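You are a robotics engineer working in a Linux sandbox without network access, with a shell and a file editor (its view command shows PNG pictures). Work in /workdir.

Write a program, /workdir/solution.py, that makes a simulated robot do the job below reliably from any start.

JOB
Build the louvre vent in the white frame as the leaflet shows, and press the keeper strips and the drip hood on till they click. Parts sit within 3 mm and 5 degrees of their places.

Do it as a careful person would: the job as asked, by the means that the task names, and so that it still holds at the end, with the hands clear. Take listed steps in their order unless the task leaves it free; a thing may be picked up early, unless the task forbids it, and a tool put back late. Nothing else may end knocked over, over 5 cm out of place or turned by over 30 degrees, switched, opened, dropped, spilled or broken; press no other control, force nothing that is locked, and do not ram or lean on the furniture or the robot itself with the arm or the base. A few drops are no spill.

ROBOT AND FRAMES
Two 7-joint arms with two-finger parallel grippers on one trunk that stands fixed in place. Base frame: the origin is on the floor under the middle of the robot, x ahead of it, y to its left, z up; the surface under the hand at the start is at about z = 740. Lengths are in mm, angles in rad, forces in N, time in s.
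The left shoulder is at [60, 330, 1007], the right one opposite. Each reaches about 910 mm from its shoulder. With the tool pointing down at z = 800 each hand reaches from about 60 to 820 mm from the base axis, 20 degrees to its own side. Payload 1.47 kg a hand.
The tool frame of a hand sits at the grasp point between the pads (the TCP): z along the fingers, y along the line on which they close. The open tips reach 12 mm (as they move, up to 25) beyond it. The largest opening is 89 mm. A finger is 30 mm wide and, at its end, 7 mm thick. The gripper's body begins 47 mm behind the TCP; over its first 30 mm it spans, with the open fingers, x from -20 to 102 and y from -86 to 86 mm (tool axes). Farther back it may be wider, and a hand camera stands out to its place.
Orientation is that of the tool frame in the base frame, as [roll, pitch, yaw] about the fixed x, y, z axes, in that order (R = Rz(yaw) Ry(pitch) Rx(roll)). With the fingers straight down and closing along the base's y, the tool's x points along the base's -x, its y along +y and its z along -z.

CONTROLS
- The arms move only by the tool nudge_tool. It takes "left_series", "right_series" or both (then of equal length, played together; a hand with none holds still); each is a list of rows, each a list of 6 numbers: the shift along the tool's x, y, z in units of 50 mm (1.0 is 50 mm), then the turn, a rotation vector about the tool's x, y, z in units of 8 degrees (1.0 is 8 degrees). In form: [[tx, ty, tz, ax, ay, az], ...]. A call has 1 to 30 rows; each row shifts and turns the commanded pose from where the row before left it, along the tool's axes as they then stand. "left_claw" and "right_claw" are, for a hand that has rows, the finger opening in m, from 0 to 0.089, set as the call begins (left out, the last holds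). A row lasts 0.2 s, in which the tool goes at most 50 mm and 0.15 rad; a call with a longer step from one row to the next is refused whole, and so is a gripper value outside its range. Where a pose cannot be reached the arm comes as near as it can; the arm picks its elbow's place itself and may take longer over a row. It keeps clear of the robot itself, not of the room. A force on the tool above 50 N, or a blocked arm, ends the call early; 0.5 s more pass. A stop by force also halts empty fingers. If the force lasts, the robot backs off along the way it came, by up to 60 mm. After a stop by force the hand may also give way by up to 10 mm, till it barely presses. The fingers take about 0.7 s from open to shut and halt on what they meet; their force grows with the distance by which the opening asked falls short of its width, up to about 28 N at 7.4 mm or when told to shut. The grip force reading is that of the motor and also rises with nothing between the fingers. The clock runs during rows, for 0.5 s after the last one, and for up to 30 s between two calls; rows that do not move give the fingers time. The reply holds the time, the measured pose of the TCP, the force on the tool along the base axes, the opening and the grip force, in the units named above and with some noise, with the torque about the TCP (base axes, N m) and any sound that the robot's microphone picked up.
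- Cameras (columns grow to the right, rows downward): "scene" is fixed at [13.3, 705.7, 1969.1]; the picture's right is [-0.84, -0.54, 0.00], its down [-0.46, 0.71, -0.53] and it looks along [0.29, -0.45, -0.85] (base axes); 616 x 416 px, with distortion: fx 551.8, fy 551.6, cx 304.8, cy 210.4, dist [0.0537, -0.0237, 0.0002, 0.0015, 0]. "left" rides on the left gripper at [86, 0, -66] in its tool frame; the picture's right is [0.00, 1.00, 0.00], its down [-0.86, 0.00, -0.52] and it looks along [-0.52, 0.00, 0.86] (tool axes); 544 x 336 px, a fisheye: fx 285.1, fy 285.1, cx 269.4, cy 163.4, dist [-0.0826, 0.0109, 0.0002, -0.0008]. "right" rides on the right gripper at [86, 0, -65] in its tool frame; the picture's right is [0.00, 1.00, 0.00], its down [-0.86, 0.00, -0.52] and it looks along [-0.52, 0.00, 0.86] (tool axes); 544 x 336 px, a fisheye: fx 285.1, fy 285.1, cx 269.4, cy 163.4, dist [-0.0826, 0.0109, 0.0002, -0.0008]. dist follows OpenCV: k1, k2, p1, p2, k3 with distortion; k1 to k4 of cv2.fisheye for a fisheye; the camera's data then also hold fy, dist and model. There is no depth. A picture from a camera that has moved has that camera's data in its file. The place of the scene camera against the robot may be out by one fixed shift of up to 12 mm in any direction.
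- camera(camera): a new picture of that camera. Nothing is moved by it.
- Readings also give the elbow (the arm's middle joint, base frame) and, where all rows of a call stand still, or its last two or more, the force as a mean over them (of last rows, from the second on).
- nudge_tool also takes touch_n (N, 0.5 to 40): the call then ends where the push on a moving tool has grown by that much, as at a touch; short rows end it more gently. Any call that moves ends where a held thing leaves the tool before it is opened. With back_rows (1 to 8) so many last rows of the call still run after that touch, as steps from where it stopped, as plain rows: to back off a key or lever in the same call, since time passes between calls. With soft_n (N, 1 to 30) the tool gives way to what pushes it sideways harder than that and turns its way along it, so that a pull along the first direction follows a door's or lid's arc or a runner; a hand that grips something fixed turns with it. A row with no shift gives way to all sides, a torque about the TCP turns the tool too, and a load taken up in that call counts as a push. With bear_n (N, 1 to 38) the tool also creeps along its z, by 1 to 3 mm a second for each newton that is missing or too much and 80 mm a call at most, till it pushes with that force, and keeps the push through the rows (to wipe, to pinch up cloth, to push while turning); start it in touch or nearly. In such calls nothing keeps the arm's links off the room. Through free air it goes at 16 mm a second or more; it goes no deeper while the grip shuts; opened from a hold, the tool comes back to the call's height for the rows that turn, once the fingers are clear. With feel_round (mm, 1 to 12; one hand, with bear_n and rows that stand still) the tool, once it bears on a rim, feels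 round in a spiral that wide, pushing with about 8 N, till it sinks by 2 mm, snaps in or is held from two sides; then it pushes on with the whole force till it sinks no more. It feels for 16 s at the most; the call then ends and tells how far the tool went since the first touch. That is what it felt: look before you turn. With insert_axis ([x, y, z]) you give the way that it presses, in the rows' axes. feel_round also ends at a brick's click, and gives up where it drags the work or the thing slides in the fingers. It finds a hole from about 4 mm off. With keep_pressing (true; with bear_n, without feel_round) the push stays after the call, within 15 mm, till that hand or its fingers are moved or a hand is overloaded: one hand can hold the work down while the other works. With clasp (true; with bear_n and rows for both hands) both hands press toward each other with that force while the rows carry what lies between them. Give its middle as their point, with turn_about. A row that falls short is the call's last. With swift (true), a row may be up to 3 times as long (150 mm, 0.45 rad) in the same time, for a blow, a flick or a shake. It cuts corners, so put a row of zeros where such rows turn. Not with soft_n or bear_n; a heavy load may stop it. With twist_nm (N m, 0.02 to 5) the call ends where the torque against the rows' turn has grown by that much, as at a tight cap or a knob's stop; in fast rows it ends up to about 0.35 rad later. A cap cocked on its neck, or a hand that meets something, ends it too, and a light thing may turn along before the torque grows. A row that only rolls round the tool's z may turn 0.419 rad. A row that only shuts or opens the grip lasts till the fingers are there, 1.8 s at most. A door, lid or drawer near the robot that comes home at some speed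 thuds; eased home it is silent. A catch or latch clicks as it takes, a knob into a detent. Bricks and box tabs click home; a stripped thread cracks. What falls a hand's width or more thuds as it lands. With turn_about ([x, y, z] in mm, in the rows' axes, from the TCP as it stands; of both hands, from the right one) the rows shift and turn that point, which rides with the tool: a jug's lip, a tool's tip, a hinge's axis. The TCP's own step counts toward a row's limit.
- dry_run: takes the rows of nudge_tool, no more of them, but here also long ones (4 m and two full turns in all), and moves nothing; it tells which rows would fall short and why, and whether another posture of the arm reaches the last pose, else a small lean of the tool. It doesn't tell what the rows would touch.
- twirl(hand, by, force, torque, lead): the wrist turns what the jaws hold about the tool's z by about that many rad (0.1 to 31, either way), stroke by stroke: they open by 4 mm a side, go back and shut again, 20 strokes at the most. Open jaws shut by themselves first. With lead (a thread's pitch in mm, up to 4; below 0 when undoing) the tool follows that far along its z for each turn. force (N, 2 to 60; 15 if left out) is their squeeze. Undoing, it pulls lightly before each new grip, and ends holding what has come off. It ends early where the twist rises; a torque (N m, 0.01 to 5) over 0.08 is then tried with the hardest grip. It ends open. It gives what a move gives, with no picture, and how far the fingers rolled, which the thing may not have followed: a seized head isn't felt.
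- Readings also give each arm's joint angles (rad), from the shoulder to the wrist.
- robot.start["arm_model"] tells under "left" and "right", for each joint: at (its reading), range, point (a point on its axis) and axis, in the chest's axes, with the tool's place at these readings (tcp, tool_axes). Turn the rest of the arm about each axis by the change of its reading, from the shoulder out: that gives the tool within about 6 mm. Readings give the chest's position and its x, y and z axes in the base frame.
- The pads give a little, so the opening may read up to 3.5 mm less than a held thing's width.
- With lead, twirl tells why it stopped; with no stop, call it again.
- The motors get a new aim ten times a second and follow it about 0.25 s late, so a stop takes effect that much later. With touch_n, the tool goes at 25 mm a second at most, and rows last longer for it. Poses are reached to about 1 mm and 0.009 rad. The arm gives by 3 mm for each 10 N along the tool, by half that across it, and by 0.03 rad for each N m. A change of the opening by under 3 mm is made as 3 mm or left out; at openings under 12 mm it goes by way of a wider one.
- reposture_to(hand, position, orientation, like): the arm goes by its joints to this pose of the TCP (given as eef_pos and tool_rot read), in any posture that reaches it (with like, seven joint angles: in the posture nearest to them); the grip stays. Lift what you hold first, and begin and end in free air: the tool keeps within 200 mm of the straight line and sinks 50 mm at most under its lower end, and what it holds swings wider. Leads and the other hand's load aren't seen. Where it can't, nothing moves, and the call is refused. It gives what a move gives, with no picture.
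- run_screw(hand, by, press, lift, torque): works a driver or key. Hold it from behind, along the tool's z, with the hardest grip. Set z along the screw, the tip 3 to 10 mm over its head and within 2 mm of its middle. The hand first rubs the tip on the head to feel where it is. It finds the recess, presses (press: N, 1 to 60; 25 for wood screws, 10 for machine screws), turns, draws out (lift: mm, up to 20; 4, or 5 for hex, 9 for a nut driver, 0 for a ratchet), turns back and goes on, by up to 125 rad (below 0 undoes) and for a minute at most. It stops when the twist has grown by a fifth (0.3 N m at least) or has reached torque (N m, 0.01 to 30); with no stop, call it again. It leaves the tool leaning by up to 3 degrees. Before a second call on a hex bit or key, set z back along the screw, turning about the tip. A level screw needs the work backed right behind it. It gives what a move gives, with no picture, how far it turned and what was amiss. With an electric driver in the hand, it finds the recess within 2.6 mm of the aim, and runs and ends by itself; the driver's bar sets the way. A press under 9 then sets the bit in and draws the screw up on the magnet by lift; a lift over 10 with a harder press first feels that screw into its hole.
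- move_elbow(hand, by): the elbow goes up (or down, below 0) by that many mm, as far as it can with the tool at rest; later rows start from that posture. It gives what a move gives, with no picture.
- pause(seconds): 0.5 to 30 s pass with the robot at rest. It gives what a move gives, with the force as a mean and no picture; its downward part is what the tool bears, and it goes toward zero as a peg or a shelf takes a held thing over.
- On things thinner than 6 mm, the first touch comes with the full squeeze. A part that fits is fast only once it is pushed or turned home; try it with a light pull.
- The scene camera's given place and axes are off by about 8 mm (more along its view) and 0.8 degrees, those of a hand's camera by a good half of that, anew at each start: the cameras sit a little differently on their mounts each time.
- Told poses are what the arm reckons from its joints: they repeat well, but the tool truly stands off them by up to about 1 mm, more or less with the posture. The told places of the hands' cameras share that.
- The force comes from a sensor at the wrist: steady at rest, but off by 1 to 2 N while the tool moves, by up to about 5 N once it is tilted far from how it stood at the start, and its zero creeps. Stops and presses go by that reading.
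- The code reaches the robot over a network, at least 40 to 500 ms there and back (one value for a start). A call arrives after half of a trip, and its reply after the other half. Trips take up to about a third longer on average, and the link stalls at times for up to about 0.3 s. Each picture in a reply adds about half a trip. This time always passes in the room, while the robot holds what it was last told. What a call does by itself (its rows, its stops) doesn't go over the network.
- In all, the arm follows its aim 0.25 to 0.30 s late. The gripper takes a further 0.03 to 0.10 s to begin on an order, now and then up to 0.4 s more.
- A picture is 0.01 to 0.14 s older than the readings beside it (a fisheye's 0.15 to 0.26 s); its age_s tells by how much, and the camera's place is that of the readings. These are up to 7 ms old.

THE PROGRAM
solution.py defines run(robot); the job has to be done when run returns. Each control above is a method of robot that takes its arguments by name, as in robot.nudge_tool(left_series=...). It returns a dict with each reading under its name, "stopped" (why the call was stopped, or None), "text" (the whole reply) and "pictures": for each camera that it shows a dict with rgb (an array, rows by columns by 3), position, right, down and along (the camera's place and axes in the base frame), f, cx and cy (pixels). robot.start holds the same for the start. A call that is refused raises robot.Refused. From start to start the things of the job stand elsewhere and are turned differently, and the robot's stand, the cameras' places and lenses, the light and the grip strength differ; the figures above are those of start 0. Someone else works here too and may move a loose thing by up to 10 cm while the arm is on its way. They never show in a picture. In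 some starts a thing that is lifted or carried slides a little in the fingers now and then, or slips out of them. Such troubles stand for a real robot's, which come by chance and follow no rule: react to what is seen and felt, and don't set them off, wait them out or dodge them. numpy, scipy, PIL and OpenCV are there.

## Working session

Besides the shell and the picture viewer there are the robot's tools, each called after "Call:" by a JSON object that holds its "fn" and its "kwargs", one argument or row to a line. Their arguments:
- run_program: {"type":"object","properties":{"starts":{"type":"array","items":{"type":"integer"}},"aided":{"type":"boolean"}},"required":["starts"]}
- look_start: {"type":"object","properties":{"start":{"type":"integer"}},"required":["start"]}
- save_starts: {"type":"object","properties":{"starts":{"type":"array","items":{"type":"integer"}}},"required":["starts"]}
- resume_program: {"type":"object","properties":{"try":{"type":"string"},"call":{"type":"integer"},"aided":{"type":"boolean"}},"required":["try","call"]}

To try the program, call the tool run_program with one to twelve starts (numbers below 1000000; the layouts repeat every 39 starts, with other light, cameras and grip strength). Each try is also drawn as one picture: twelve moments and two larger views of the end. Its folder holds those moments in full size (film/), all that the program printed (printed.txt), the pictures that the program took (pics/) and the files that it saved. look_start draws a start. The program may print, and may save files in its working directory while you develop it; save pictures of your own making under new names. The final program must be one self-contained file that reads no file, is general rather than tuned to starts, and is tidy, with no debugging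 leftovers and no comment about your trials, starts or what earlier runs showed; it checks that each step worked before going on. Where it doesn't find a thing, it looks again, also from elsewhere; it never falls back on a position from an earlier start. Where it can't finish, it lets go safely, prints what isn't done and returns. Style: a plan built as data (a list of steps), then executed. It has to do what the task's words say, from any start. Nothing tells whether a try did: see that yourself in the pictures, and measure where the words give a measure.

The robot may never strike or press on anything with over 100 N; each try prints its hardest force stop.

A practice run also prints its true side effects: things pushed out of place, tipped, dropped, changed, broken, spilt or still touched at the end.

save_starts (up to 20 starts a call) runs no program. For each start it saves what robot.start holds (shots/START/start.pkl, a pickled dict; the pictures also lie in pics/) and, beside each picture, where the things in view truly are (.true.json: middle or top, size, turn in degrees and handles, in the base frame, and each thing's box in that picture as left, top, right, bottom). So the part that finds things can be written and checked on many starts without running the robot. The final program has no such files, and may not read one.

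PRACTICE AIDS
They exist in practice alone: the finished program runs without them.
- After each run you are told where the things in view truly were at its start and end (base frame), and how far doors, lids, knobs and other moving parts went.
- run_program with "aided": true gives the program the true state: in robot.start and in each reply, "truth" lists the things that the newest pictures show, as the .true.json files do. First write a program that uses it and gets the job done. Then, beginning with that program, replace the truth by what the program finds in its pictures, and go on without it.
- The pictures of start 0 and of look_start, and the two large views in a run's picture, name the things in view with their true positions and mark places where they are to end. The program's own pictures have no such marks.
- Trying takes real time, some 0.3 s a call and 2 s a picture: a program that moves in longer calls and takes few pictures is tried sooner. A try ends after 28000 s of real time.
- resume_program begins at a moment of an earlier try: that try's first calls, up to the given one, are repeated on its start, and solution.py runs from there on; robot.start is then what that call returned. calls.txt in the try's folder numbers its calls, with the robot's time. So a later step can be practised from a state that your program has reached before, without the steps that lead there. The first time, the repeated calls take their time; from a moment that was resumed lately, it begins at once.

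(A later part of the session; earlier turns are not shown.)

```bash
cd /workdir; cat src/d_robot.py src/e_plan.py
```

```text
# ---------------------------------------------------------------- arms and hands

UPPER_ARM, FOREARM = np.array([52.5, 0, 293]), np.array([-77.5, 0, 342.5])
WRIST, TOOL_LENGTH = np.array([-76, 0, 97.0]), 149.8
JOINT_LOW = np.array([-3.054, -2.024, -3.054, 0.76, -3.054, -0.7, -3.054])  # short of folding the hand back
JOINT_HIGH = np.array([3.054, 2.059, 3.054, 3.159, 3.054, 3.106, 3.054])
ROW_UNITS = np.array([50, 50, 50, 8, 8, 8])
WIDE_OPEN = 89


class Trouble(Exception):
    """Something did not go as planned."""


def about(axis, angles):
    """Rotation matrices for an array of joint angles."""
    i, j = {'y': (2, 0), 'z': (0, 1)}[axis]
    matrices = np.tile(np.eye(3), np.shape(angles) + (1, 1))
    matrices[..., i, i] = matrices[..., j, j] = np.cos(angles)
    matrices[..., j, i], matrices[..., i, j] = np.sin(angles), -np.sin(angles)
    return matrices


def wrapped(angles):
    return (angles + np.pi) % (2 * np.pi) - np.pi


def camera_at(position, azimuth, tilt):
    """The tool pose that puts the camera at the position, tilted from straight down toward the azimuth."""
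    facing = turn('z', azimuth) @ turn('y', CAMERA_TILT - tilt) @ DOWN
    return shift(*position) @ facing @ shift(*-CAMERA_MOUNT[:3, 3])


class Arm:
    """The kinematics of one arm."""

    def __init__(self, side):
        self.side, self.outward = side, 1 if side == 'left' else -1
        self.shoulder = np.array([60, 330 * self.outward, 1007.0])
        self.signs = np.array([-self.outward, 1] * 4)[:7]

    def chain(self, joints):
        """The tool's pose and the places of elbow and wrist, for one posture or many."""
        angles = (joints * self.signs).T
        upper = about('z', angles[0]) @ about('y', angles[1]) @ about('z', angles[2])
        fore = upper @ about('y', angles[3])
        flange = fore @ about('z', angles[4]) @ about('y', angles[5])
        elbow = self.shoulder + upper @ UPPER_ARM
        wrist = elbow + fore @ FOREARM
        tool = np.tile(np.eye(4), joints.shape[:-1] + (1, 1))
        tool[..., :3, :3] = flange @ about('z', angles[6] + np.pi)
        tool[..., :3, 3] = wrist + flange @ (WRIST + [0, 0, TOOL_LENGTH])
        return tool, elbow, wrist

    def postures(self, tool):
        """Joint angles that give the tool this pose, for a close series of angles of the last joint."""
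        q7 = np.linspace(-3.05, 3.05, 240)
        flange = tool[:3, :3] @ about('z', -q7 - np.pi)
        reach = tool[:3, 3] - flange @ (WRIST + [0, 0, TOOL_LENGTH]) - self.shoulder
        bend = ((reach ** 2).sum(1) - UPPER_ARM @ UPPER_ARM - FOREARM @ FOREARM) / (2 * norm(UPPER_ARM) * norm(FOREARM))
        q4 = math.atan2(*UPPER_ARM[::2]) - math.atan2(*FOREARM[::2]) + np.arccos(np.clip(bend, -1, 1))
        in_forearm, in_flange = about('y', -q4) @ UPPER_ARM + FOREARM, np.einsum('nji,nj->ni', flange, reach)
        sine = -in_flange[:, 1] / in_forearm[:, 0]
        fits = (abs(bend) < 1) & (abs(sine) < 1)
        q4, q7, flange, in_forearm, in_flange, sine = (v[fits] for v in (q4, q7, flange, in_forearm, in_flange, sine))
        found = []
        for q5 in (np.arcsin(sine), wrapped(np.pi - np.arcsin(sine))):
            q6 = wrapped(np.arctan2(np.cos(q5) * in_forearm[:, 0], in_forearm[:, 2])
                         - np.arctan2(in_flange[:, 0], in_flange[:, 2]))
            upper = flange @ about('y', -q6) @ about('z', -q5) @ about('y', -q4)
            for s in (1, -1):
                q1, q2 = np.arctan2(s * upper[:, 1, 2], s * upper[:, 0, 2]), s * np.arccos(upper[:, 2, 2].clip(-1, 1))
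                found.append(np.c_[q1, q2, np.arctan2(s * upper[:, 2, 1], -s * upper[:, 2, 0]), q4, q5, q6, q7])
        joints = np.vstack(found) * self.signs
        return joints[((joints > JOINT_LOW) & (joints < JOINT_HIGH)).all(1)]

    def strain(self, joints):
        """How awkward postures are: near the joints' limits, twisted, or with a low elbow."""
        margin = np.minimum(joints - JOINT_LOW, JOINT_HIGH - joints)
        sag = np.maximum(0, 1200 - self.chain(joints)[1][..., 2]) / 150
        return np.maximum(0, 0.5 - margin) ** 2 @ [20, 20, 20, 10, 20, 20, 20] + sag ** 2 \
            + joints ** 2 @ [0.1, 0, 0.3, 0, 0.3, 0, 0]

    def effort(self, *tools):
        """The least strain with which the hardest of the poses can be held; infinite if it is out of reach."""
        return max(self.strain(self.postures(tool)).min(initial=math.inf) for tool in tools)

    def follow(self, tools):
        """The postures for the first pose, and for each the mean cost of going on through the others."""
        options = self.postures(tools[-1])
        costs = self.strain(options)
        for tool in reversed(tools[:-1]):
            earlier = self.postures(tool)
            onward = costs + 4 * cdist(earlier, options, 'sqeuclidean')
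            options, costs = earlier, self.strain(earlier) + onward.min(1, initial=math.inf)
        return options, costs / len(tools)

    def ranked_postures(self, tools, near):
        """Yields a few unlike postures for the first pose from which the others follow smoothly, best first."""
        options, costs = self.follow(tools)
        costs = costs + 0.2 * ((options - near) ** 2).sum(1)
        for _ in range(5):
            if costs.min(initial=math.inf) < math.inf:
                best = options[costs.argmin()]
                yield best
                costs[abs(options - best).max(1) < 0.7] = math.inf


class Hand(Arm):
    """One hand of the robot. It keeps the pose last commanded (aim) and what it holds (load, in tool axes)."""

    def __init__(self, robot, side, readings):
        super().__init__(side)
        self.robot, self.readings = robot, readings
        self.mount, self.offsets, self.calibrated = CAMERA_MOUNT, np.zeros(7), False
        self.aim, self.load, self.clicks = self.pose, None, 0
        resting = self.postures(shift(300, 560 * self.outward, 1080) @ turn('z', -40 * self.outward) @ DOWN)
        self.rest = resting[self.strain(resting).argmin()]

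    def reading(self, name):
        return np.array(self.readings[f'{self.side}_{name}'], float)

    @property
    def leverage(self):
        """How the tool shifts and turns, in its own axes, for a degree of each joint."""
        tool, *others = self.chain(self.joints + np.radians(np.eye(8, 7, -1) / 100))[0]
        return 100 * np.array([difference(tool, other) for other in others])

    @property
    def pose(self):
        """The tool's pose as told, put right for the offsets of the joints."""
        told = shift(*self.reading('eef_pos'))
        told[:3, :3] = Rotation.from_euler('xyz', self.reading('tool_rot')).as_matrix()
        return told @ motion(self.offsets @ self.leverage)

    @property
    def joints(self):
        return self.reading('joint angles')

    @property
    def gap(self):
        return float(self.reading('finger_gap'))

    def call(self, control, **arguments):
        """Works a control of the robot; gives the reason why it stopped early, or an empty text."""
        reply = getattr(self.robot, control)(**arguments)
        self.readings.update(reply)
        self.clicks += bool(re.search(r'heard.*(snap|click)', reply['text']))
        return reply['stopped'] or ''

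    def give_up(self, reason):
        self.aim = self.pose
        raise Trouble(f'the {self.side} hand was stopped: {reason}')

    def move(self, goal, stride=40.0, touch=None, opening=None, still=0):
        """Goes straight to the goal, by stride mm a row; tells whether a touch of so many N ended the move."""
        start, way = self.aim, difference(self.aim, goal)
        poses = between(start, goal, stride, 7) + [goal] * still
        rows = [(difference(a, b) / ROW_UNITS).round(6).tolist() for a, b in zip(poses, poses[1:])]
        options = {'touch_n': touch} if touch else {}
        if opening is not None:
            options[f'{self.side}_claw'] = opening / 1000
        for first in range(0, len(rows), 30):
            reason = self.call('nudge_tool', **{f'{self.side}_series': rows[first:first + 30]}, **options)
            if touch and "row's line" in reason:
                done = difference(start, self.pose)[:3] @ way[:3] / (way[:3] @ way[:3])
                self.aim = start @ motion(way * np.clip(done, 0, 1))
                return True
            if reason:
                self.give_up(reason)
        self.aim = goal
        return False

    def correct(self, goal):
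        """The aim that brings the tool to the goal, in view of how it now stands off its aim."""
        return goal @ inv(self.pose) @ self.aim

    def grip(self, opening):
        """Sets the opening; should something slip from between the fingers meanwhile, they go on."""
        for _ in range(3):
            with contextlib.suppress(Trouble):
                return self.move(self.aim, opening=opening)
        return self.move(self.aim, opening=opening)

    def swing(self, joints):
        """Goes by the joints to a posture."""
        tool = self.chain(joints)[0]
        reason = self.call('reposture_to', hand=self.side, position=tool[:3, 3].tolist(), like=joints.tolist(),
                           orientation=Rotation.from_matrix(tool[:3, :3]).as_euler('xyz').tolist())
        if reason:
            self.give_up(reason)
        self.aim = tool @ motion(self.offsets @ self.leverage)

    def feel(self):
        """Force and torque (N mm) on the tool at rest, in the base axes."""
        self.call('pause', seconds=0.6)
        return np.array([self.reading('ft_force'), 1000 * self.reading('torque')])

    def bear(self, push, free):
        """Presses with a force, given in the base axes, till that is reached or something clicks, and eases off.

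        The arm gives unevenly, so it is steered by how the force differs from its reading in free air.
        """
        start, clicks = self.aim, self.clicks
        with contextlib.suppress(Trouble):
            for _ in range(14):
                missing = push + self.reading('ft_force') - free
                if self.clicks > clicks or missing @ unit(push) < 3:
                    break
                self.move(shift(*np.clip(0.25 * missing, -6, 6)) @ self.aim, stride=3, still=1)
        self.move(start, stride=6)

    def shoot(self):
        self.call('pause', seconds=0.6)
        return Shot(self, self.robot.camera(camera=self.side)['pictures'][self.side])


# ---------------------------------------------------------------- grasps and the plan

@functools.cache
def hand_shape(gap):
    return Shape(hand_prisms(gap), 6)


def clearance(shape, pose, things):
    """How near a shape at this pose comes to the nearest of the things, up to 60 mm."""
    points, least = moved(pose, shape.points), 60.0
    for thing in things:
        local, hull = moved(inv(thing.pose), points), thing.kind.hull
        near = ((local > hull.low - least) & (local < hull.high + least)).all(1)
        if near.any():
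            least = min(least, hull.distance(local[near]).min(), shape.distance(moved(inv(pose), thing.outline())).min())
    return least


@dataclass(eq=False)
class Grasp:
    tool: np.ndarray      # in the part's axes
    width: float
    opening: float
    closing: float
    cost: float
    upset: np.ndarray     # how the closing fingers turn the part

    def taking(self, part):
        """The part's pose once the fingers have closed on it."""
        return part.pose @ self.upset


def pinches(width, opening, top, tips, offsets, pitches, yaws=(0, 180), closing=0):
    """Grasps across a part, with the lowest corner of the fingers at one of the heights in tips.

    Offsets shift the pinched patch from the part's middle and pitches lean the hand, both toward its camera.
    The first of each series is the one preferred.
    """
    for tip, offset, pitch, yaw in itertools.product(tips, offsets, pitches, yaws):
        tool = shift(z=tip + 15 * abs(math.sin(math.radians(pitch)))) @ turn('y', -pitch) @ shift(z=tip_reach(width))
        pad = moved(tool, np.mgrid[-14.5:15, 0:1, 0.5:40].reshape(3, -1).T - [0, 0, tip_reach(width)])
        middle = pad[pad[:, 2] < top, 0].mean()
        cost = 0.3 * abs(tip - tips[0]) + 0.08 * abs(offset) + 0.06 * abs(pitch - pitches[0])
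        yield Grasp(turn('z', yaw) @ shift(-offset - middle) @ tool @ DOWN, width, opening, closing, cost, np.eye(4))


def upsetting(grasps, axis, angles, cost, height=0):
    """Grasps that come at a far part askew, and so turn it about an axis at this height."""
    return [replace(grasp, upset=turn_about(axis, angle, (0, 0, height)), cost=grasp.cost + cost + abs(angle) / 10)
            for grasp in grasps for angle in angles]


def makeshifts(part):
    """Yields series of grasps from above, the firmest first, for a part in a tight place or rolled by any angle."""
    roll = math.degrees(math.atan2(part.pose[2, 1], part.pose[2, 2]))
    square, end = 90 * round(roll / 90), part.kind.hull.high[0] - 16
    for angle in (square, roll) if abs(roll - square) > 8 else (square,):
        _, y, z = moved(turn('x', angle), part.kind.hull.points).T
        width, top = np.ptp(y), min(z[y < y.min() + 1].max(), z[y > y.max() - 1].max())
        level = turn('x', -angle) @ shift(y=y.min() + width / 2)
        places = itertools.product((1, 0.7, 0.4, 0, -1), (0, -15, 15, -30, -45), (0, 180)) if width < 70 else ()
        for share, lean, yaw in places:
            yield [replace(grasp, tool=level @ grasp.tool, cost=grasp.cost + (20 + 2 * abs(lean)) / depth + 8 / play)
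                   for depth, play in itertools.product((14, 9, 5, 1.5), (8, 4.5))
                   for grasp in pinches(width, max(12, round(width + play)), top,
                                        (top - depth,), (share * end,), (lean,), (yaw,))]


GRASPS = {
    SCREEN: [*pinches(3.5, 20, 17, (5.7,), (0,), (0, -15, 15, -30), (90, 270))],
    COMB: [*pinches(12, 24, COMB_HEIGHT, (29,), (0, 27, -27, 54), (0, -15, 15, -30, -45)),
           *upsetting(pinches(12, 28, COMB_HEIGHT, (29,), (0, 27), (0, -15, -30)), 'x', (8, -8, 12, -12), 10, 38)],
    SLAT: [*pinches(3, 12, 38, (19, 24), (0, 20, -20), (0, -15, 15, -30))],
    KEEPER: [*pinches(19, 27, 12.4, (3, 6.5), (0, 25, -25, 50, -50), (0, -15, 15, -30, -45))],
    HOOD: [*pinches(24.8, 32, 6, (-15, -11), (45, -45, 54, -54), (0, -15, 15, -30, -45))],
}
# The hood's sloping lip holds only by its very edge, so on the table it can just be slid; it is lifted by an overhang.
SLIDING = [*pinches(24.8, 34, 3, (1,), (0,), (0, -15, -30, -45), closing=15)]
TURNING = upsetting(pinches(20, 52, 8, (1,), (0,), (-45,), closing=12), 'z', (25, -25, 40, -40), 0)
FINGER_TIPS = [*pinches(0, 0, 1.2, (0,), (0,), (0, -15, 15, -30, 30, -45))]

AS_IT_IS = (np.eye(4),)
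EITHER_END = (np.eye(4), turn('z', 180))
LEANING = tuple(turn_about('x', angle, (0, -7.5, 11)) for angle in (0, 4, 8, 12))


@dataclass
class Step:
    task: str
    kind: Kind
    seat: np.ndarray      # where the part belongs, in the frame's axes
    way: tuple            # heights over the seat: start of the way in, places to feel that it runs free, end
    slack: float          # so far short of the end it may be let go
    top: np.ndarray       # where the finger tips feel for the seated part, in its axes
    variants: tuple = AS_IT_IS  # turns of the part on its way in that do as well
    push: float = 0       # with so many N a part that clicks is pushed while it is still held
    presses: tuple = ()   # places along a part that clicks at which the finger tips press it home
    firmness: float = 0   # and with so many N
    sweep: np.ndarray = None  # the line along which the finger tips meet a raised end of a slat


def slot(k):
    """The seat of the slat in slot k, counted from the red block."""
    mouth = shift(FIRST_SLOT + k * SLOT_PITCH, 0, FLOOR + COMB_HEIGHT)
    return mouth @ turn('y', -SLOT_LEAN) @ turn('z', 90) @ shift(z=-44)


SIDES = (('left', 1), ('right', -1))
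UPRIGHT = turn('x', SLOT_LEAN)
PLAN = [
    Step('lay the insect screen into the frame', SCREEN, shift(z=FLOOR), (56, 42, 0), 10,
         shift(z=17) @ turn('z', 90), EITHER_END),
    *[Step(f'stand a comb along the {side} wall', COMB, shift(0, s * (COMB_SEAT - 0.7), FLOOR), (56, 42, 22, 0), 3.5,
           shift(2, 0, COMB_HEIGHT)) for side, s in SIDES],
    *[Step(f'slide slat {SLOT_COUNT - k} into its slots', SLAT, slot(k), (56, 5), 20,
           shift(z=38), EITHER_END, sweep=shift(0, -4, 49)) for k in range(SLOT_COUNT - 1, 0, -1)],
    Step('start the last slat in its slots by the near wall and let it slide home', SLAT, slot(0), (56, 25.5), 8,
         shift(0, -1.5, 38) @ UPRIGHT @ shift(y=3), EITHER_END, sweep=shift(z=47) @ UPRIGHT @ shift(y=2.5)),
    *[Step(f'press a keeper strip onto the {side} comb', KEEPER, shift(0, s * COMB_SEAT, 56.7), (18, 0), 11,
           shift(z=12.4), EITHER_END, push=22, presses=(0, 70, -70), firmness=32) for side, s in SIDES],
    Step('press the drip hood onto the far wall', HOOD, shift(116.1, 0, 48) @ turn('z', -90), (22, 3), 6.5,
         shift(0, -7.5, 14.7) @ turn('z', 90), LEANING, presses=(0, 45, -45), firmness=38),
]
NEEDED = {kind: sum(step.kind is kind for step in PLAN) for kind in (SCREEN, COMB, KEEPER, HOOD, SLAT)}
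```

```bash
cd /workdir; cat src/f_bench.py
```

```text
# ---------------------------------------------------------------- getting about and looking

AIR = 105     # hands travel so high over the table
REACH = 1000  # and get at nothing farther ahead than this
LIKELY = 0.45  # the least merit with which a part that is sought from close by counts as found
SURE = 2.0     # the merit of a part that has been in a hand, or seen from all sides
CLEAR = 140    # a hunt whose best find has less merit goes on from elsewhere


def obstacle(shape):
    return Kind('obstacle', shape, shape, '', 0, [])


def block(*limits):
    return obstacle(Shape([box(*limits)], 20))


RACKS = {SLAT: block(-62, 62, -15, 15, 0, SLAT_RACK_HEIGHT), COMB: block(-58, 58, -20, 20, 0, 16)}
TABLE_TOP, ARM_BASE = block(-2, 900, -900, 900, -40, 0), block(-75, 75, -75, 75, -300, 60)


class Bench:
    """The two hands and what they know of the table."""

    def __init__(self, robot):
        readings = dict(robot.start)
        self.hands = [Hand(robot, side, readings) for side in ('right', 'left')]
        self.table, self.frame, self.top = TABLE_HEIGHT, None, None
        self.fixed, self.loose, self.racks = [], [], {}
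        self.bases = [Thing(ARM_BASE, shift(*hand.shoulder)) for hand in self.hands]

    def things(self, but=None):
        return [thing for thing in self.fixed + self.loose if thing is not but]

    def obstacles(self, but):
        return [*self.things(but), *self.racks.values(), *self.bases]

    @staticmethod
    def bodies(gap, load, tool):
        return [(hand_shape(round(gap)), tool)] + ([(load.kind.hull, tool @ load.pose)] if load else [])

    def height(self, gap, load, tool):
        """How far the lowest point of a hand and its load is over the table."""
        return min(moved(pose, shape.points)[:, 2].min() for shape, pose in self.bodies(gap, load, tool)) - self.table

    def on_table(self, pose):
        return shift(*pose[:2, 3], self.table) @ turn('z', heading(pose))

    def raised(self, gap, load, tool):
        return shift(z=max(0, AIR - self.height(gap, load, tool))) @ tool

    def is_free(self, hand, postures):
        """Whether arm, hand and load stay in free air in all of these postures."""
        tall = self.fixed + [Thing(obstacle(shape), pose) for other in self.hands if other is not hand and other.load
                             for shape, pose in self.bodies(other.gap, other.load, other.pose)]
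        for tool, elbow, wrist in zip(*hand.chain(postures)):
            links = np.vstack([np.linspace(elbow, wrist, 5), np.linspace(wrist, (tool @ shift(z=-150))[:3, 3], 3)])
            if self.height(hand.gap, hand.load, tool) < AIR - 22 or links[:, 2].min() < self.table + 140:
                return False
            if any(thing.distance(links).min() < 70 for thing in tall):
                return False
            if any(clearance(*body, tall) < 10 for body in self.bodies(hand.gap, hand.load, tool)):
                return False
        return True

    def routes(self, hand, end):
        """Yields the straight swing, then detours that pass higher and nearer to the shoulder."""
        yield [end]
        middle = (hand.joints + end) / 2
        for tool in hand.chain(np.array([middle, hand.joints, end]))[0]:
            inward = unit((hand.shoulder - tool[:3, 3]) * [1, 1, 0])
            for up, back in ((60, 0), (60, 80), (140, 80), (140, 170), (220, 220)):
                options = hand.postures(shift(*inward * back) @ shift(z=up) @ self.raised(hand.gap, hand.load, tool))
                if len(options):
                    yield [options[norm(options - middle, axis=1).argmin()], end]
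        yield [hand.rest, end]

    def free_routes(self, hand, end):
        for route in self.routes(hand, end):
            if self.is_free(hand, np.vstack([np.linspace(a, b, 16)[1:] for a, b in zip([hand.joints, *route], route)])):
                yield route

    def swing_to(self, hand, postures, opening=None):
        """Lifts the hand into free air, sets its opening, and swings it to the first posture to which there is a way."""
        lifted = self.raised(hand.gap, hand.load, hand.aim)
        if lifted[2, 3] > hand.aim[2, 3] + 5:
            hand.move(lifted, stride=25)
        if opening is not None and abs(hand.gap - opening) > 1:
            hand.grip(opening)
        for joints in postures:
            for route in itertools.islice(self.free_routes(hand, joints), 2):
                with contextlib.suppress(hand.robot.Refused):
                    for posture in route:
                        hand.swing(posture)
                    return
        raise Trouble(f'the {hand.side} hand finds no free way')

    def park(self, but=None):
        for hand in self.hands:
            if hand is not but and abs(hand.joints - hand.rest).max() > 0.2:
                self.swing_to(hand, [hand.rest])

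    def travel(self, hand, tools, opening=None):
        """Takes the hand to the first pose, ready for the others; the other hand makes room."""
        self.park(but=hand)
        self.swing_to(hand, hand.ranked_postures(tools, hand.joints), opening)

    def viewpoints(self, hand, point, distance, tilts):
        """Yields strain and tool pose for the ways in which the hand's camera can look at a point."""
        for azimuth, tilt in itertools.product(range(-180, 180, 30), tilts):
            back = (turn('z', azimuth) @ turn('y', -tilt))[:3, 2]
            tool = camera_at(point + distance * back, azimuth, tilt + 6)
            strain = hand.effort(tool)
            if strain < 6 and self.height(WIDE_OPEN, None, tool) > AIR \
                    and clearance(hand_shape(WIDE_OPEN), tool, self.fixed) > 35:
                yield strain + norm(difference(hand.aim, tool)[3:]) / 300, tool

    def look(self, point, count=1, distance=280, tilts=(5, 20, 35), hands=None):
        """Pictures of a point from up to so many sides, taken by the hand that gets there more easily."""
        choices = {hand: [] for hand in hands or self.hands}
        for distance, tilts in ((distance, tilts), (distance + 80, (35, 50)), (distance + 180, (50, 60))):
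            for hand in choices if max(map(len, choices.values())) < count else ():
                choices[hand] += self.viewpoints(hand, point, distance, tilts)
        hand, views = max(choices.items(), key=lambda choice: sum(1 / (1 + strain) for strain, _ in choice[1]))
        chosen = []
        while views and len(chosen) < count:
            scores = [min([norm(difference(tool, other)[3:]) for other in chosen], default=0) / 20 - strain
                      for strain, tool in views]
            chosen.append(views.pop(np.argmax(scores))[1])
        return self.pictures(hand, sorted(chosen, key=heading))

    def pictures(self, hand, tools):
        shots = []
        for tool in tools:
            with contextlib.suppress(Trouble):
                self.travel(hand, [tool], WIDE_OPEN)
                shots.append(hand.shoot())
        return shots

    def sweep(self, x):
        """Pictures of the whole table from higher up than anything on it."""
        views = ((400, -15, 15), (140, 0, 15), (140, 0, 42), (300, -15, 42))
        return [shot for hand in self.hands for shot in self.pictures(
            hand, [camera_at((x, y * hand.outward, 1150), azimuth * hand.outward, tilt) for y, azimuth, tilt in views])]

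    def find_frame(self):
        """Finds the frame and calibrates both arms and their cameras on it, keeping off whatever stands behind it."""
        shots = []
        for x, least_support in ((430, 0.8), (500, 0.77), (360, 0.72)):
            shots += self.sweep(x)
            for frame in search(FRAME, 1, shots, (300, 850, -350, 400), self.table, [])[:1]:
                self.fixed = [frame, Thing(LEAFLET, frame.pose @ shift(140) @ turn('z', -90))]
                for hand in self.hands:
                    shots += self.look(frame.pose[:3, 3] + [0, 0, 30], 6, 290, (5, 20, 35, 50), [hand])
                pose = calibrate(self.hands, shots, FRAME.shape, frame.pose, least_support)
                if pose is not None:
                    frame.pose, self.frame, self.table = pose, frame, pose[2, 3]
                    return shots
        raise Trouble('the frame is not to be found')

    def scan(self, count=1, distance=330):
        """Pictures of the table all round the frame."""
        spots = ((-40, -300), (250, -300), (250, 0), (250, 300), (-40, 280), (-130, 0))
        return [shot for x, y in spots for shot in self.look(self.frame.pose[:3, 3] + [x, y, 0], count, distance)]

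    def table_area(self):
        return np.array([(self.top.pose[0, 3], REACH), (-640, 700)])

    def is_over_table(self, point, margin=0):
        low, high = self.table_area().T
        return ((point[:2] > low + margin) & (point[:2] < high - margin)).all()

    def seek(self, kind, count, shots, area, others):
        """Parts that stand upright in the area, the surest first. They may overhang the table's edge."""
        found = search(kind, count, shots, area.ravel() - [70, 0, 0, 0], self.table, others)
        return [part for part in found if self.is_over_table(part.middle())]

    def survey(self):
        """Finds the frame, the leaflet, the table's edge and the parts."""
        shots = self.find_frame()
        for leaflet in search(LEAFLET, 1, shots, (self.frame.pose[0, 3], 1080, -640, 700), self.table, [self.frame])[:1]:
            self.fixed = [self.frame, leaflet]
        shots += self.scan()
        self.top = Thing(TABLE_TOP, table_edge(shots, self.frame.pose))
        for kind, count in NEEDED.items():
            self.loose += self.seek(kind, count, shots, self.table_area(), self.things())[:count]
        for part in self.loose:
            self.note_rack(part)

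    def note_rack(self, part):
        """A slat or comb that has not been touched yet and stands a little over the table stands in a rack."""
        if part.home is None:
            self.racks.pop(part, None)
            if part.kind in RACKS and part in self.loose and not part.astray and part.pose[2, 3] > self.table + 2:
                self.racks[part] = Thing(RACKS[part.kind], self.on_table(part.pose))

    def confirm(self, part, shots):
        """Corrects the part's pose from close by; tells whether it is there at all.

        Unless the part has been moved, its heading is better known from the many earlier pictures.
        """
        shape, others, trials = part.kind.shape, self.things(part), []
        for across, angle in ((0, 0), (5, 0), (-5, 0), (10, 0), (-10, 0), (0, 6), (0, -6)):
            rough = fit_on_plane(shots, shape, part.pose @ slide((0, across, 0, angle)), others, (5, 3, 1.5))[0]
            trials.append(fit_on_plane(shots, shape, slid_along(shots, shape, rough, others), others, (2, 1, 0.7)))
        new_pose, new_fit = max(trials, key=lambda trial: trial[1].support)
        pose, fit = fit_on_plane(shots, shape, part.pose, others, (2, 1.5, 1, 1), (3, 3, 1, 0.005))
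        if new_fit.support > fit.support + (0 if norm(difference(pose, new_pose)) > 3 else 0.15):
            pose, fit = new_pose, new_fit
        if fit.support > 0.52:
            part.pose = pose
            self.note_rack(part)
        return fit.support > 0.52

    def hunt(self, kind, shots, area, others):
        """The poses, however it lies, that a part may have within the area; the likeliest first."""
        guesses = self.seek(kind, 1, shots, area, others)[:2]
        finds = Hunt(kind, shots, self.table, others, self.racks.values()).finds(area.ravel(), guesses) if shots else []
        return [find for find in finds + guesses if self.is_over_table(find.middle())]

    def hunt_near(self, part, point):
        """Looks from all sides at a point and hunts for the part round it; its neighbours may have been pushed."""
        limits = self.table_area()
        spot = np.r_[np.clip(point[:2], *(limits + [20, -20]).T), self.table]
        shots = self.look(spot, 5)
        for other in self.loose:
            if other is not part and not other.astray and other.kind is not SLAT and other.distance(spot) < 90:
                self.confirm(other, shots)
        area = np.clip(spot[:2, None] + [-230, 230], limits[:, :1], limits[:, 1:])
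        return self.hunt(part.kind, shots, area, self.things(part))

    def find_again(self, part):
        """Looks for a part round the place where it was last seen; tells whether it is found."""
        found = []
        for offset in ((0, 0, 0), (100, 0, 0), (-100, 0, 0)):
            if all(find.merit < CLEAR for find in found):
                found += self.hunt_near(part, part.middle() + part.pose[:3, :3] @ offset)
        best = max(found, key=lambda find: find.merit, default=None)
        if best is not None and best.merit > LIKELY:
            part.pose, part.merit, part.astray = best.pose, min(best.merit, SURE), best.astray
        else:
            self.loose.remove(part)
        self.note_rack(part)
        return part in self.loose
```

```bash
cd /workdir; sed -n 1,290p src/g_job.py
```

```text
# ---------------------------------------------------------------- building

@dataclass
class Carry:
    hand: Hand
    grasp: Grasp
    variant: np.ndarray = None  # how the part is turned on its way into its seat, if it goes there
    track: tuple = ()           # else the poses through which it goes to a spot where it is taken anew
    onward: 'Carry' = None      # and how it goes on, if the other hand takes it over there


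BACKED = shift(z=-75)
LEAST_ROOM = 0.3
PLAY_IN_FINGERS = (1, 0.3, 1, 1.5, 1, 0.2)  # shifts and turns, in the tool's axes
PLAY_IN_HAND = {COMB: (1, 0.3, 3, 0.4, 2, 0.4), HOOD: (0.05, 1.5, 3, 5, 2, 0.5)}  # shifts and turns, in the part's axes


def handiest(costs):
    """Of the holds whose costs are given, the three cheapest of each hand."""
    ranked = sorted(costs, key=lambda hold: (hold[0].side, costs[hold]))
    return [hold for _, holds in itertools.groupby(ranked, lambda hold: hold[0]) for hold in list(holds)[:3]]


class Builder(Bench):
    """Picks the parts up and builds them in."""

    def __init__(self, robot):
        super().__init__(robot)
        self.in_hand, self.hand_at_frame = None, None

    @property
    def clicks(self):
        return sum(hand.clicks for hand in self.hands)

    def course(self, grasp, kind, poses):
        """The tool poses that hold a part in the given poses, after one in free air over the first."""
        tools = [pose @ grasp.tool for pose in poses]
        return [self.raised(grasp.opening, kind and Thing(kind, inv(grasp.tool)), tools[0]), *tools]

    def room(self, grasp, part, pose):
        """How near the open hand comes to other things when it takes the part in this pose."""
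        return clearance(hand_shape(grasp.opening), pose @ grasp.tool, [self.top, *self.obstacles(part)])

    def makeshift(self, part, pose):
        """The firmest makeshift grasps that have room, and catch nothing else, when the part is in this pose."""
        def fits(grasp):
            return self.room(grasp, part, pose) > LEAST_ROOM \
                and clearance(hand_shape(round(grasp.width) + 1), pose @ grasp.tool, self.things(part)) > 0

        return [grasp for series in makeshifts(part) for grasp in itertools.islice(filter(fits, series), 1)]

    def cost(self, hand, grasp, part, poses):
        """How awkward it is to hold the part in a series of poses; infinite where it cannot be done."""
        above, *_, tool = self.course(grasp, part.kind, poses)
        strain = hand.effort(above, tool)
        if strain > 8 or abs(tool[2, 1]) > 0.75:
            return math.inf
        room = self.room(grasp, part, poses[-1])
        if room < LEAST_ROOM or clearance(hand_shape(grasp.opening), above, self.fixed) < 12:
            return math.inf
        return strain + max(0, 3 - room)

    def holds(self, part, grasps):
        """The cost of each hand and grasp that can take the part where it is."""
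        untried = [grasp for grasp in grasps if all(norm(miss - (part.pose @ grasp.tool)[:3, 3]) > 35 for miss in part.misses)]
        costs = {(hand, grasp): grasp.cost + self.cost(hand, grasp, part, [grasp.taking(part)])
                 for hand in self.hands for grasp in untried}
        return {hold: cost for hold, cost in costs.items() if cost < math.inf}

    def way_in(self, step, variant):
        return [self.frame.pose @ step.seat @ variant @ shift(z=height) for height in step.way]

    def seating(self, hold, part, step):
        """The cost of leading the part into its seat with this hold, and the variant that is best for that."""
        costs = [40 * math.sqrt(1 - variant[2, 2]) + self.cost(*hold, part, self.way_in(step, variant))
                 for variant in step.variants]
        return min(costs), step.variants[np.argmin(costs)]

    def relays(self, part, picks, ends):
        """Yields cost and carry for the ways to set a part down at a spot from which it can go to its seat."""
        firsts, seconds = handiest(picks), handiest(ends)
        for x, y, angle in itertools.product(range(-90, 211, 60), (-330, -260, -190, 190, 260, 330), range(0, 360, 30)):
            spot = self.frame.pose @ shift(x, y) @ turn('z', angle)
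            if clearance(part.kind.hull, spot, self.obstacles(part)) > 40:
                onward = min((ends[hold] + self.cost(*hold, part, [spot]) for hold in seconds), default=math.inf)
                for hold in firsts if onward < math.inf else ():
                    yield onward + picks[hold] + self.cost(*hold, part, [spot]), Carry(*hold, track=(spot,))

    def tracks(self, part, ends):
        """Yields cost and track for the ways to slide a part over the table's edge, or at least nearer to it."""
        for y in (-320, -285, -355):
            corners = [shift(*(self.frame.pose @ shift(x, y) - part.pose)[:3, 3]) @ part.pose for x in (90, 180)]
            if norm((corners[0] - part.pose)[:3, 3]) > 80:
                yield 40, (corners[0],)
            for angle in (0, 180):
                end = self.top.pose @ shift(20, y) @ turn('z', angle)
                onward = min((cost + self.cost(*hold, part, [end]) for hold, cost in ends.items()), default=math.inf)
                yield from ((onward, track) for track in [(end,), *[(corner, end) for corner in corners]])

    def slides(self, part, ends):
        """Yields cost and carry for the free tracks along which a hand can slide the part."""
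        firsts = self.holds(part, SLIDING)
        for cost, track in self.tracks(part, ends):
            poses = [pose for a, b in zip((part.pose, *track), track) for pose in between(a, b, 25, 15)[1:]]
            rooms = [clearance(part.kind.hull, pose, self.obstacles(part)) for pose in poses]
            for hand, grasp in handiest(firsts) if cost < math.inf and min(rooms) > 3 else ():
                tools = [pose @ grasp.tool for pose in (part.pose, *poses[::-3][::-1])]
                effort = hand.follow(tools)[1].min(initial=math.inf) * len(tools) / 3 + 30 / min(rooms)
                yield cost + grasp.cost + effort + sum(self.cost(hand, grasp, part, [pose]) for pose in track), \
                    Carry(hand, grasp, track=track)

    def meetings(self, part, giving, taking):
        """Yields cost and pose of the part for the ways in which two hands can hold it, each from its own side."""
        give, take = giving[1].tool, taking[1].tool
        aligned = np.eye(4)
        aligned[:3, :3] = Rotation.align_vectors([0, giving[0].outward, 0],
                                                 ((give - take) @ [0, 0, -150, 1])[:3])[0].as_matrix()
        for angle in range(5, 360, 30):
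            place = shift(self.top.pose[0, 3] + 130, 0, self.table + 250) @ turn('y', angle)
            pose = place @ aligned @ shift(*-(give + take)[:3, 3] / 2)
            tools = [(hand, pose @ grasp.tool @ back) for hand, grasp in (giving, taking) for back in (np.eye(4), BACKED)]
            strain = sum(hand.effort(tool) for hand, tool in tools) / 2
            if strain < 12 and all(self.height(WIDE_OPEN, None, tool) > AIR for _, tool in tools) \
                    and all(clearance(hand_shape(WIDE_OPEN), tool, self.fixed) > 30 for _, tool in tools):
                yield strain, pose

    def handovers(self, part, step, picks, ends):
        """Yields cost and carry for the ways to pass the part to the other hand, which takes it to its seat."""
        def roomy(pair):
            (giver, give), (taker, take) = pair
            other = [Thing(obstacle(hand_shape(give.opening)), give.tool)]
            return giver is not taker and all(clearance(hand_shape(take.opening), take.tool @ shift(z=-back), other) > 12
                                              for back in (0, 25, 50))

        pairs = sorted(itertools.product(picks, ends), key=lambda pair: picks[pair[0]] + ends[pair[1]])
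        for giving, taking in itertools.islice(filter(roomy, pairs), 50):
            onward = Carry(*taking, self.seating(taking, part, step)[1])
            for strain, pose in self.meetings(part, giving, taking):
                yield picks[giving] + strain + ends[taking], Carry(*giving, track=(pose,), onward=onward)

    def turns(self, part):
        """Yields cost and carry for the ways to turn a far part on the spot, so that a leaning hand can take it."""
        for (hand, grasp), cost in self.holds(part, TURNING).items():
            if clearance(part.kind.hull, grasp.taking(part), self.obstacles(part)) > 3:
                yield cost, Carry(hand, grasp, track=(grasp.taking(part),))

    def strokes(self, part, start, end):
        """The cost of each hand and lean with which shut finger tips can go from start to end."""
        return {(hand, tips): tips.cost + 3 * (hand is not self.hand_at_frame)
                + max(self.cost(hand, tips, part, [start, pose]) for pose in between(start, end, 30, 90))
                for hand in self.hands for tips in FINGER_TIPS}

    def shoves(self, part):
        """Yields cost and carry for the ways to push a fallen part by one end, to where it can be gripped."""
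        hull = part.kind.hull
        for sign, way in itertools.product((1, -1), (50, 90)):
            along = sign * part.pose[:3, 0]
            behind = shift(*part.middle() - along * hull.high[0]) @ turn('z', heading(part.pose) + 90 - 90 * sign)
            pushed = Thing(part.kind, shift(*way * behind[:3, 0]) @ part.pose)
            rooms = [clearance(hull, pose, self.things(part)) for pose in (part.pose, pushed.pose)]
            if rooms[1] > min(rooms[0], 0) - 3 and self.is_over_table(pushed.middle(), 40):
                gain = min(len(self.makeshift(part, pushed.pose)), 16) + way / 30
                for aside, depth in itertools.product((0, 6, -6), (6, 3, 0.8)):
                    track = [behind @ shift(x, aside, -depth) for x in (-28, way - 25)]
                    for hold, cost in self.strokes(part, *track).items():
                        yield cost + 3 / depth + abs(aside) / 3 - gain, Carry(*hold, track=track)

    def choices(self, part, step):
        """Yields groups of costs and carries: first those that lead straight into the seat, then the roundabout."""
        picks = self.holds(part, GRASPS[part.kind])
        seatings = {hold: self.seating(hold, part, step) for hold in picks}
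        yield [(picks[hold] + cost, Carry(*hold, variant)) for hold, (cost, variant) in seatings.items()]
        ends = {hold: self.seating(hold, part, step)[0] + hold[1].cost
                for hold in itertools.product(self.hands, GRASPS[part.kind])}
        ends = {hold: cost for hold, cost in ends.items() if cost < math.inf}
        picks.update(self.holds(part, self.makeshift(part, part.pose)))
        if part.kind is not SLAT and part.pose[2, 2] > 0.7:
            yield self.slides(part, ends) if part.kind is HOOD else self.relays(part, picks, ends)
        yield self.handovers(part, step, picks, ends)
        if part.astray:
            yield self.shoves(part)
        elif part.kind is KEEPER:
            yield self.turns(part)

    def plan_carry(self, part, step):
        """The best way to take the part on toward its seat, or None if it is out of reach."""
        for options in self.choices(part, step):
            cost, carry = min(options, key=lambda option: option[0], default=(math.inf, None))
            if cost < math.inf:
                return carry
        return None

    def look_across(self, hand, course, angle=90):
        """Takes a picture from the start of a course with the last joint turned off, to see a part's side."""
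        turned = [joints - np.eye(7)[6] * math.radians(angle) * np.sign(joints[6]) * s
                  for joints in hand.ranked_postures(course, hand.joints) for s in (1, -1)]
        self.swing_to(hand, [joints for joints in turned if abs(joints[6]) < JOINT_HIGH[6]], WIDE_OPEN)
        return hand.shoot()

    def look_over(self, part, carry):
        """Pictures of the part from close by, if possible by the hand that is to take it."""
        self.park(but=carry.hand)
        with contextlib.suppress(Trouble):
            return [self.look_across(carry.hand, self.course(carry.grasp, part.kind, [carry.grasp.taking(part)]))]
        return self.look(part.pose[:3, 3], 2, 240)

    def candidates(self, kind):
        """Yields the known parts of a kind, the surest first; if some are missing, also those of a new search."""
        yield from sorted([part for part in self.loose if part.kind is kind], key=lambda part: -part.merit)
        if sum(thing.kind is kind for thing in self.things()) < NEEDED[kind]:
            for part in self.hunt(kind, self.scan(2, 300), self.table_area(), self.things())[:2]:
                self.leave(part, part.pose, astray=True)
                yield part

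    def sight(self, part, step):
        """Makes sure of where the part is; gives the carry for it, or None if it is not to be had."""
        for _ in range(4):
            sought = part.astray
            if sought and not self.find_again(part):
                return None
            carry, before = self.plan_carry(part, step), part.pose
            if sought and (carry is None or part.astray):
                return carry
            trusted = sought and part.merit >= SURE
            if carry is None or not (self.confirm(part, self.look_over(part, carry)) or trusted):
                part.astray = True
            elif norm(difference(before, part.pose)) < 6 \
                    and self.cost(carry.hand, carry.grasp, part, [carry.grasp.taking(part)]) < math.inf:
                return carry
        return None

    def approach(self, step):
        """Gives a part for the step that has just been seen in its place, and the carry for it."""
        for part in self.candidates(step.kind):
            carry = self.sight(part, step)
            if carry:
                return part, carry
            part.merit, part.misses = 0, ()
        raise Trouble(f'no {step.kind.name} is to be found within reach')

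    def leave(self, part, pose, astray=False):
        """Notes where a part has been left; it is the next of its kind to be taken."""
        part.pose, part.merit, part.astray = pose, SURE, astray
        if part not in self.loose:
            self.loose.append(part)

    @staticmethod
    def descend(hand, goal, stride=5.0):
        """Moves toward the goal for as long as it gets on; gives the distance that is left."""
        left = math.inf
        while True:
            touched = hand.move(goal, stride, touch=4)
            before, left = left, norm(difference(hand.pose, goal)[:3])
            if not touched or left > before - 1:
                return left

    @staticmethod
    def is_gripped(hand, grasp):
        return max(1.2, grasp.width - 3.5) < hand.gap < grasp.width + 2.5 and hand.reading('grip_force') > 6

    def check_grip(self, hand, grasp):
        if not self.is_gripped(hand, grasp):
            raise Trouble('the part is not in the fingers')

    def close_on(self, part, hand, grasp, tool, deeper=0):
        """Takes the open fingers to the tool pose, or till they touch a little deeper, and closes them."""
        if self.descend(hand, tool @ shift(z=deeper)) > 4 + deeper:
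            part.astray = True
            raise Trouble(f'something keeps the hand from the {part.kind.name}')
        hand.grip(grasp.closing)
        hand.load = Thing(part.kind, motion(difference(hand.pose, tool) * [1, 0, 1, 0, 1, 0]) @ inv(grasp.tool))

    def pick_up(self, part, hand, grasp):
        """Comes down on the part along its gripped faces, and lifts it the same way."""
        above, tool = self.course(grasp, part.kind, [grasp.taking(part)])
        across = (part.pose @ grasp.tool)[:3, 1]
        up = unit([0, 0, 1] - across[2] * across)
        self.travel(hand, [above, tool], grasp.opening)
        hand.move(shift(*55 * up) @ tool, stride=25)
        if part.astray:
            part.misses += (tool[:3, 3],)
        self.close_on(part, hand, grasp, tool, 0 if grasp in GRASPS[part.kind] else 2.5)
        part.home, self.in_hand = part.home if part.astray else part.pose, (part, hand, grasp)
        self.loose.remove(part)
        self.check_grip(hand, grasp)
        part.misses = ()
        hand.move(shift(*25 * up) @ tool, stride=8)
        overhangs = self.height(grasp.opening, None, tool) < 0
```

```bash
cd /workdir; sed -n 291,540p src/g_job.py
```

```text
        hand.move(shift(50 * overhangs) @ shift(*55 * up) @ tool, stride=12)
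        hand.move(self.raised(hand.gap, hand.load, hand.aim), stride=20)
        self.check_grip(hand, grasp)

    def sight_load(self, giver, taker, take):
        """Where the part that one hand holds is, as the other hand sees it from two sides."""
        course = [giver.pose @ giver.load.pose @ take.tool @ back for back in (BACKED, np.eye(4))]
        shots = []
        for angle in (90, -45):
            with contextlib.suppress(Trouble):
                shots.append(self.look_across(taker, course, angle))
        self.swing_to(taker, taker.ranked_postures(course, taker.joints), WIDE_OPEN)
        if len(shots) < 2:
            shots.append(taker.shoot())
        kind, blockers = giver.load.kind, [Thing(obstacle(hand_shape(round(giver.gap))), giver.pose)]

        def fitted(pose):
            part = Thing(kind, pose)
            part.merit = fit_in_space(shots, part, blockers, (4, 2, 1, 0.7), PLAY_IN_FINGERS, giver.pose).support
            return part

        seen = max((fitted(giver.pose @ shift(z=slid) @ turn('y', angle) @ giver.load.pose)
                    for slid in (0, 4, 8) for angle in (0, 2, -2, 4, -4, 7, -7)), key=lambda part: part.merit)
        seen = fitted(slid_along(shots, kind.bare, seen.pose, blockers, 8))
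        if seen.merit < 0.45:
            raise Trouble(f'the {kind.name} is not as expected in the fingers')
        return seen.pose

    def hand_over(self, meeting, taker, take):
        """The other hand takes the part over in the air."""
        part, giver, give = self.in_hand
        self.travel(giver, [meeting @ give.tool, meeting @ give.tool @ BACKED])
        self.check_grip(giver, give)
        tool = self.sight_load(giver, taker, take) @ take.tool
        try:
            taker.move(tool @ BACKED, opening=take.opening, still=3)
            taker.move(tool @ shift(z=-45), stride=10, still=2)
            self.close_on(part, taker, take, tool)
            self.check_grip(taker, take)
        except Trouble:
            self.release(taker, take)
            taker.move(tool @ BACKED, stride=10)
            raise
        self.in_hand = part, taker, take
        part.pose = part.pose if part.home is None else part.home
        self.release(giver, give)
        giver.move(giver.aim @ BACKED, stride=10)
        self.check_grip(taker, take)

    def slide(self, part, hand, grasp, track):
        """Pinches the part with the finger tips on the table, and slides it along the track as far as it goes."""
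        poses = [pose for a, b in zip((grasp.taking(part), *track), track) for pose in between(a, b, 80, 30)]
        above, tool, *onward = self.course(grasp, None, poses)
        self.travel(hand, [above, tool, *onward], grasp.opening)
        self.descend(hand, shift(z=3) @ tool)
        hand.move(shift(z=-5) @ tool, stride=1, touch=3)
        height = (hand.pose - tool)[2, 3]
        if height > 2:
            raise Trouble(f'something keeps the hand from the {part.kind.name}')
        hand.move(shift(z=height - 1.5) @ tool)
        hand.grip(grasp.closing)
        with contextlib.suppress(Trouble):
            for pose in track:
                if hand.move(shift(z=height - 1) @ pose @ grasp.tool, stride=5, touch=20):
                    break
        reached = hand.pose @ inv(grasp.tool)
        self.leave(part, self.on_table(reached))
        hand.grip(grasp.opening)

    def release(self, hand, grasp):
        hand.grip(grasp.opening)
        hand.load = None
        if self.in_hand and self.in_hand[1] is hand:
            self.in_hand = None

    def set_down(self, spot, astray=False):
        part, hand, grasp = self.in_hand
        self.travel(hand, self.course(grasp, part.kind, [spot]))
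        self.check_grip(hand, grasp)
        self.descend(hand, spot @ shift(z=-1) @ inv(hand.load.pose), 3)
        self.release(hand, grasp)
        self.leave(part, spot, astray)

    @staticmethod
    def measure(hand):
        """Corrects from a picture how the load sits in the hand."""
        shot, load = hand.shoot(), hand.load
        starts = [load.pose @ shift(z=-slid) for slid in (0, 4, 8, 12, 16)]
        fits = [fit_edges([shot], load.kind.shape, lambda values, _: inv(hand.mount) @ start @ motion(values),
                          PLAY_IN_HAND[load.kind], (6, 4, 2, 1, 0.7)) for start in starts]
        best = np.argmax([fit.support for fit in fits])
        load.pose = starts[best] @ motion(fits[best].values)

    def lead_in(self, hand, way, step):
        """Leads the load along its way. Gives None if it got in, else the torque about its cross axis."""
        tools = [pose @ inv(hand.load.pose) for pose in way]
        hand.move(shift(z=8) @ tools[0], stride=10, still=2)
        aims = [hand.correct(tool) for tool in tools]
        self.descend(hand, aims[0], 4)
        free, clicks = hand.feel(), hand.clicks
        for aim in aims[1:]:
            left = self.descend(hand, aim, 2.5)
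            torque = (hand.feel() - free)[1] @ way[0][:3, 1]
            if left > step.slack or (abs(torque) > 200 and aim is not aims[-1]):
                return torque
        if step.push:
            hand.bear(np.array([0, 0, -step.push]), free[0])
        return torque if step.push and hand.clicks == clicks and left > 2 else None

    def build_in(self, step, variant):
        part, hand, grasp = self.in_hand
        self.travel(hand, self.course(grasp, part.kind, self.way_in(step, variant)))
        above, along = hand.aim, 0.0
        for across in (0, 0, 0.8, -0.8, 1.6, -1.6):
            self.check_grip(hand, grasp)
            if part.kind in PLAY_IN_HAND:
                self.measure(hand)
            way = [pose @ shift(along, across) for pose in self.way_in(step, variant)]
            try:
                torque = self.lead_in(hand, way, step)
            except Trouble:
                if self.is_gripped(hand, grasp):
                    raise
                break  # it has slipped from the fingers, perhaps into its seat
            if torque is None:
                break
            along += 0.7 * np.sign(torque) * (abs(torque) > 100)
            hand.move(way[0] @ inv(hand.load.pose), stride=5)
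            hand.move(above, stride=10)
        else:
            raise Trouble(f'the {part.kind.name} does not go in')
        self.release(hand, grasp)
        self.leave(part, way[-1] @ shift(z=-step.way[-1]) @ inv(variant))
        hand.move(way[-1] @ shift(z=35) @ inv(way[-1]) @ hand.aim, stride=8)

    def stroke(self, part, start, end, push=0):
        """Moves shut finger tips from start through end till they touch, and pushes on with so many N.

        Gives how far short of the end they stay.
        """
        costs = self.strokes(part, start, end)
        hand, tips = min(costs, key=costs.get)
        if costs[hand, tips] == math.inf:
            raise Trouble(f'the finger tips cannot get at the {part.kind.name}')
        direction = unit(end[:3, 3] - start[:3, 3])
        self.travel(hand, self.course(tips, None, [start, end]), 0)
        hand.move(start @ tips.tool, stride=12, still=2)
        free = hand.reading('ft_force')
        if hand.move(shift(*direction * 10) @ end @ tips.tool, stride=2, touch=5) and push:
            hand.bear(direction * push, free)
        short = direction @ (end @ tips.tool - hand.pose)[:3, 3]
        hand.move(start @ tips.tool, stride=10)
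        return short

    def shove(self, part, start, end):
        self.stroke(part, start, end)
        part.pose, part.misses = end @ inv(start) @ part.pose, ()

    def press(self, part, spot, push=0):
        """Presses on a spot of the part; gives how much higher than in its seat the part is there."""
        height = self.stroke(part, part.pose @ spot @ shift(z=22), part.pose @ spot, push)
        if height < -2.5:
            part.astray = True
            raise Trouble(f'the {part.kind.name} has been lost')
        return height

    def settle(self, part, step, clicks):
        """Presses the part home, if need be after sweeping a raised end off a wall; tells whether it is seated."""
        for _ in range(3 if step.sweep is not None else 1):
            for along in step.presses:
                if self.clicks == clicks:
                    self.press(part, shift(along) @ step.top, step.firmness)
            height = self.press(part, step.top)
            if height < 2.5 and (not step.presses or self.clicks > clicks):
                return True
            for end in (1, -1) if step.sweep is not None else ():
                self.stroke(part, *[part.pose @ shift(end * along) @ step.sweep for along in (125, 95)])
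        self.leave(part, part.pose @ shift(z=height), astray=part.kind is SLAT)
        return False

    def attempt(self, step):
        for _ in range(5):
            part, carry = self.approach(step)
            if carry.grasp in FINGER_TIPS:
                self.shove(part, *carry.track)
                continue
            if carry.grasp in SLIDING + TURNING:
                self.slide(part, carry.hand, carry.grasp, carry.track)
                continue
            self.pick_up(part, carry.hand, carry.grasp)
            if carry.onward:
                self.hand_over(carry.track[-1], carry.onward.hand, carry.onward.grasp)
                carry = carry.onward
            if not carry.track:
                break
            self.set_down(carry.track[-1])
        else:
            raise Trouble(f'the {part.kind.name} cannot be brought to the frame')
        clicks, self.hand_at_frame = self.clicks, carry.hand
        self.build_in(step, carry.variant)
        if not self.settle(part, step, clicks):
            raise Trouble(f'the {part.kind.name} is not in its seat')
        self.loose.remove(part)
        self.fixed.append(part)

    def let_go(self):
        """Puts back what a hand still holds, or else down where it is, and notes where it was left."""
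        if self.in_hand is not None:
            part, hand, grasp = self.in_hand
            with contextlib.suppress(Trouble):
                self.check_grip(hand, grasp)
                return self.set_down(grasp.taking(part), astray=True)
            with contextlib.suppress(Trouble):
                self.check_grip(hand, grasp)
                self.descend(hand, shift(z=-self.height(hand.gap, hand.load, hand.aim)) @ hand.aim)
            self.leave(part, hand.pose @ hand.load.pose, astray=True)
            self.release(hand, grasp)

    def carry_out(self, step):
        for attempts_left in reversed(range(8)):
            try:
                return self.attempt(step)
            except Trouble:
                self.let_go()
                if not attempts_left:
                    raise


def run(robot):
    builder, steps = Builder(robot), list(PLAN)
    try:
        builder.survey()
        while steps:
            builder.carry_out(steps[0])
            steps.pop(0)
        print('The louvre vent is built.')
    except (Trouble, robot.Refused) as trouble:
        print(f'Stopped: {trouble}. Not done: ' + '; '.join(step.task for step in steps))
    with contextlib.suppress(Trouble, robot.Refused):
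        builder.park()
```

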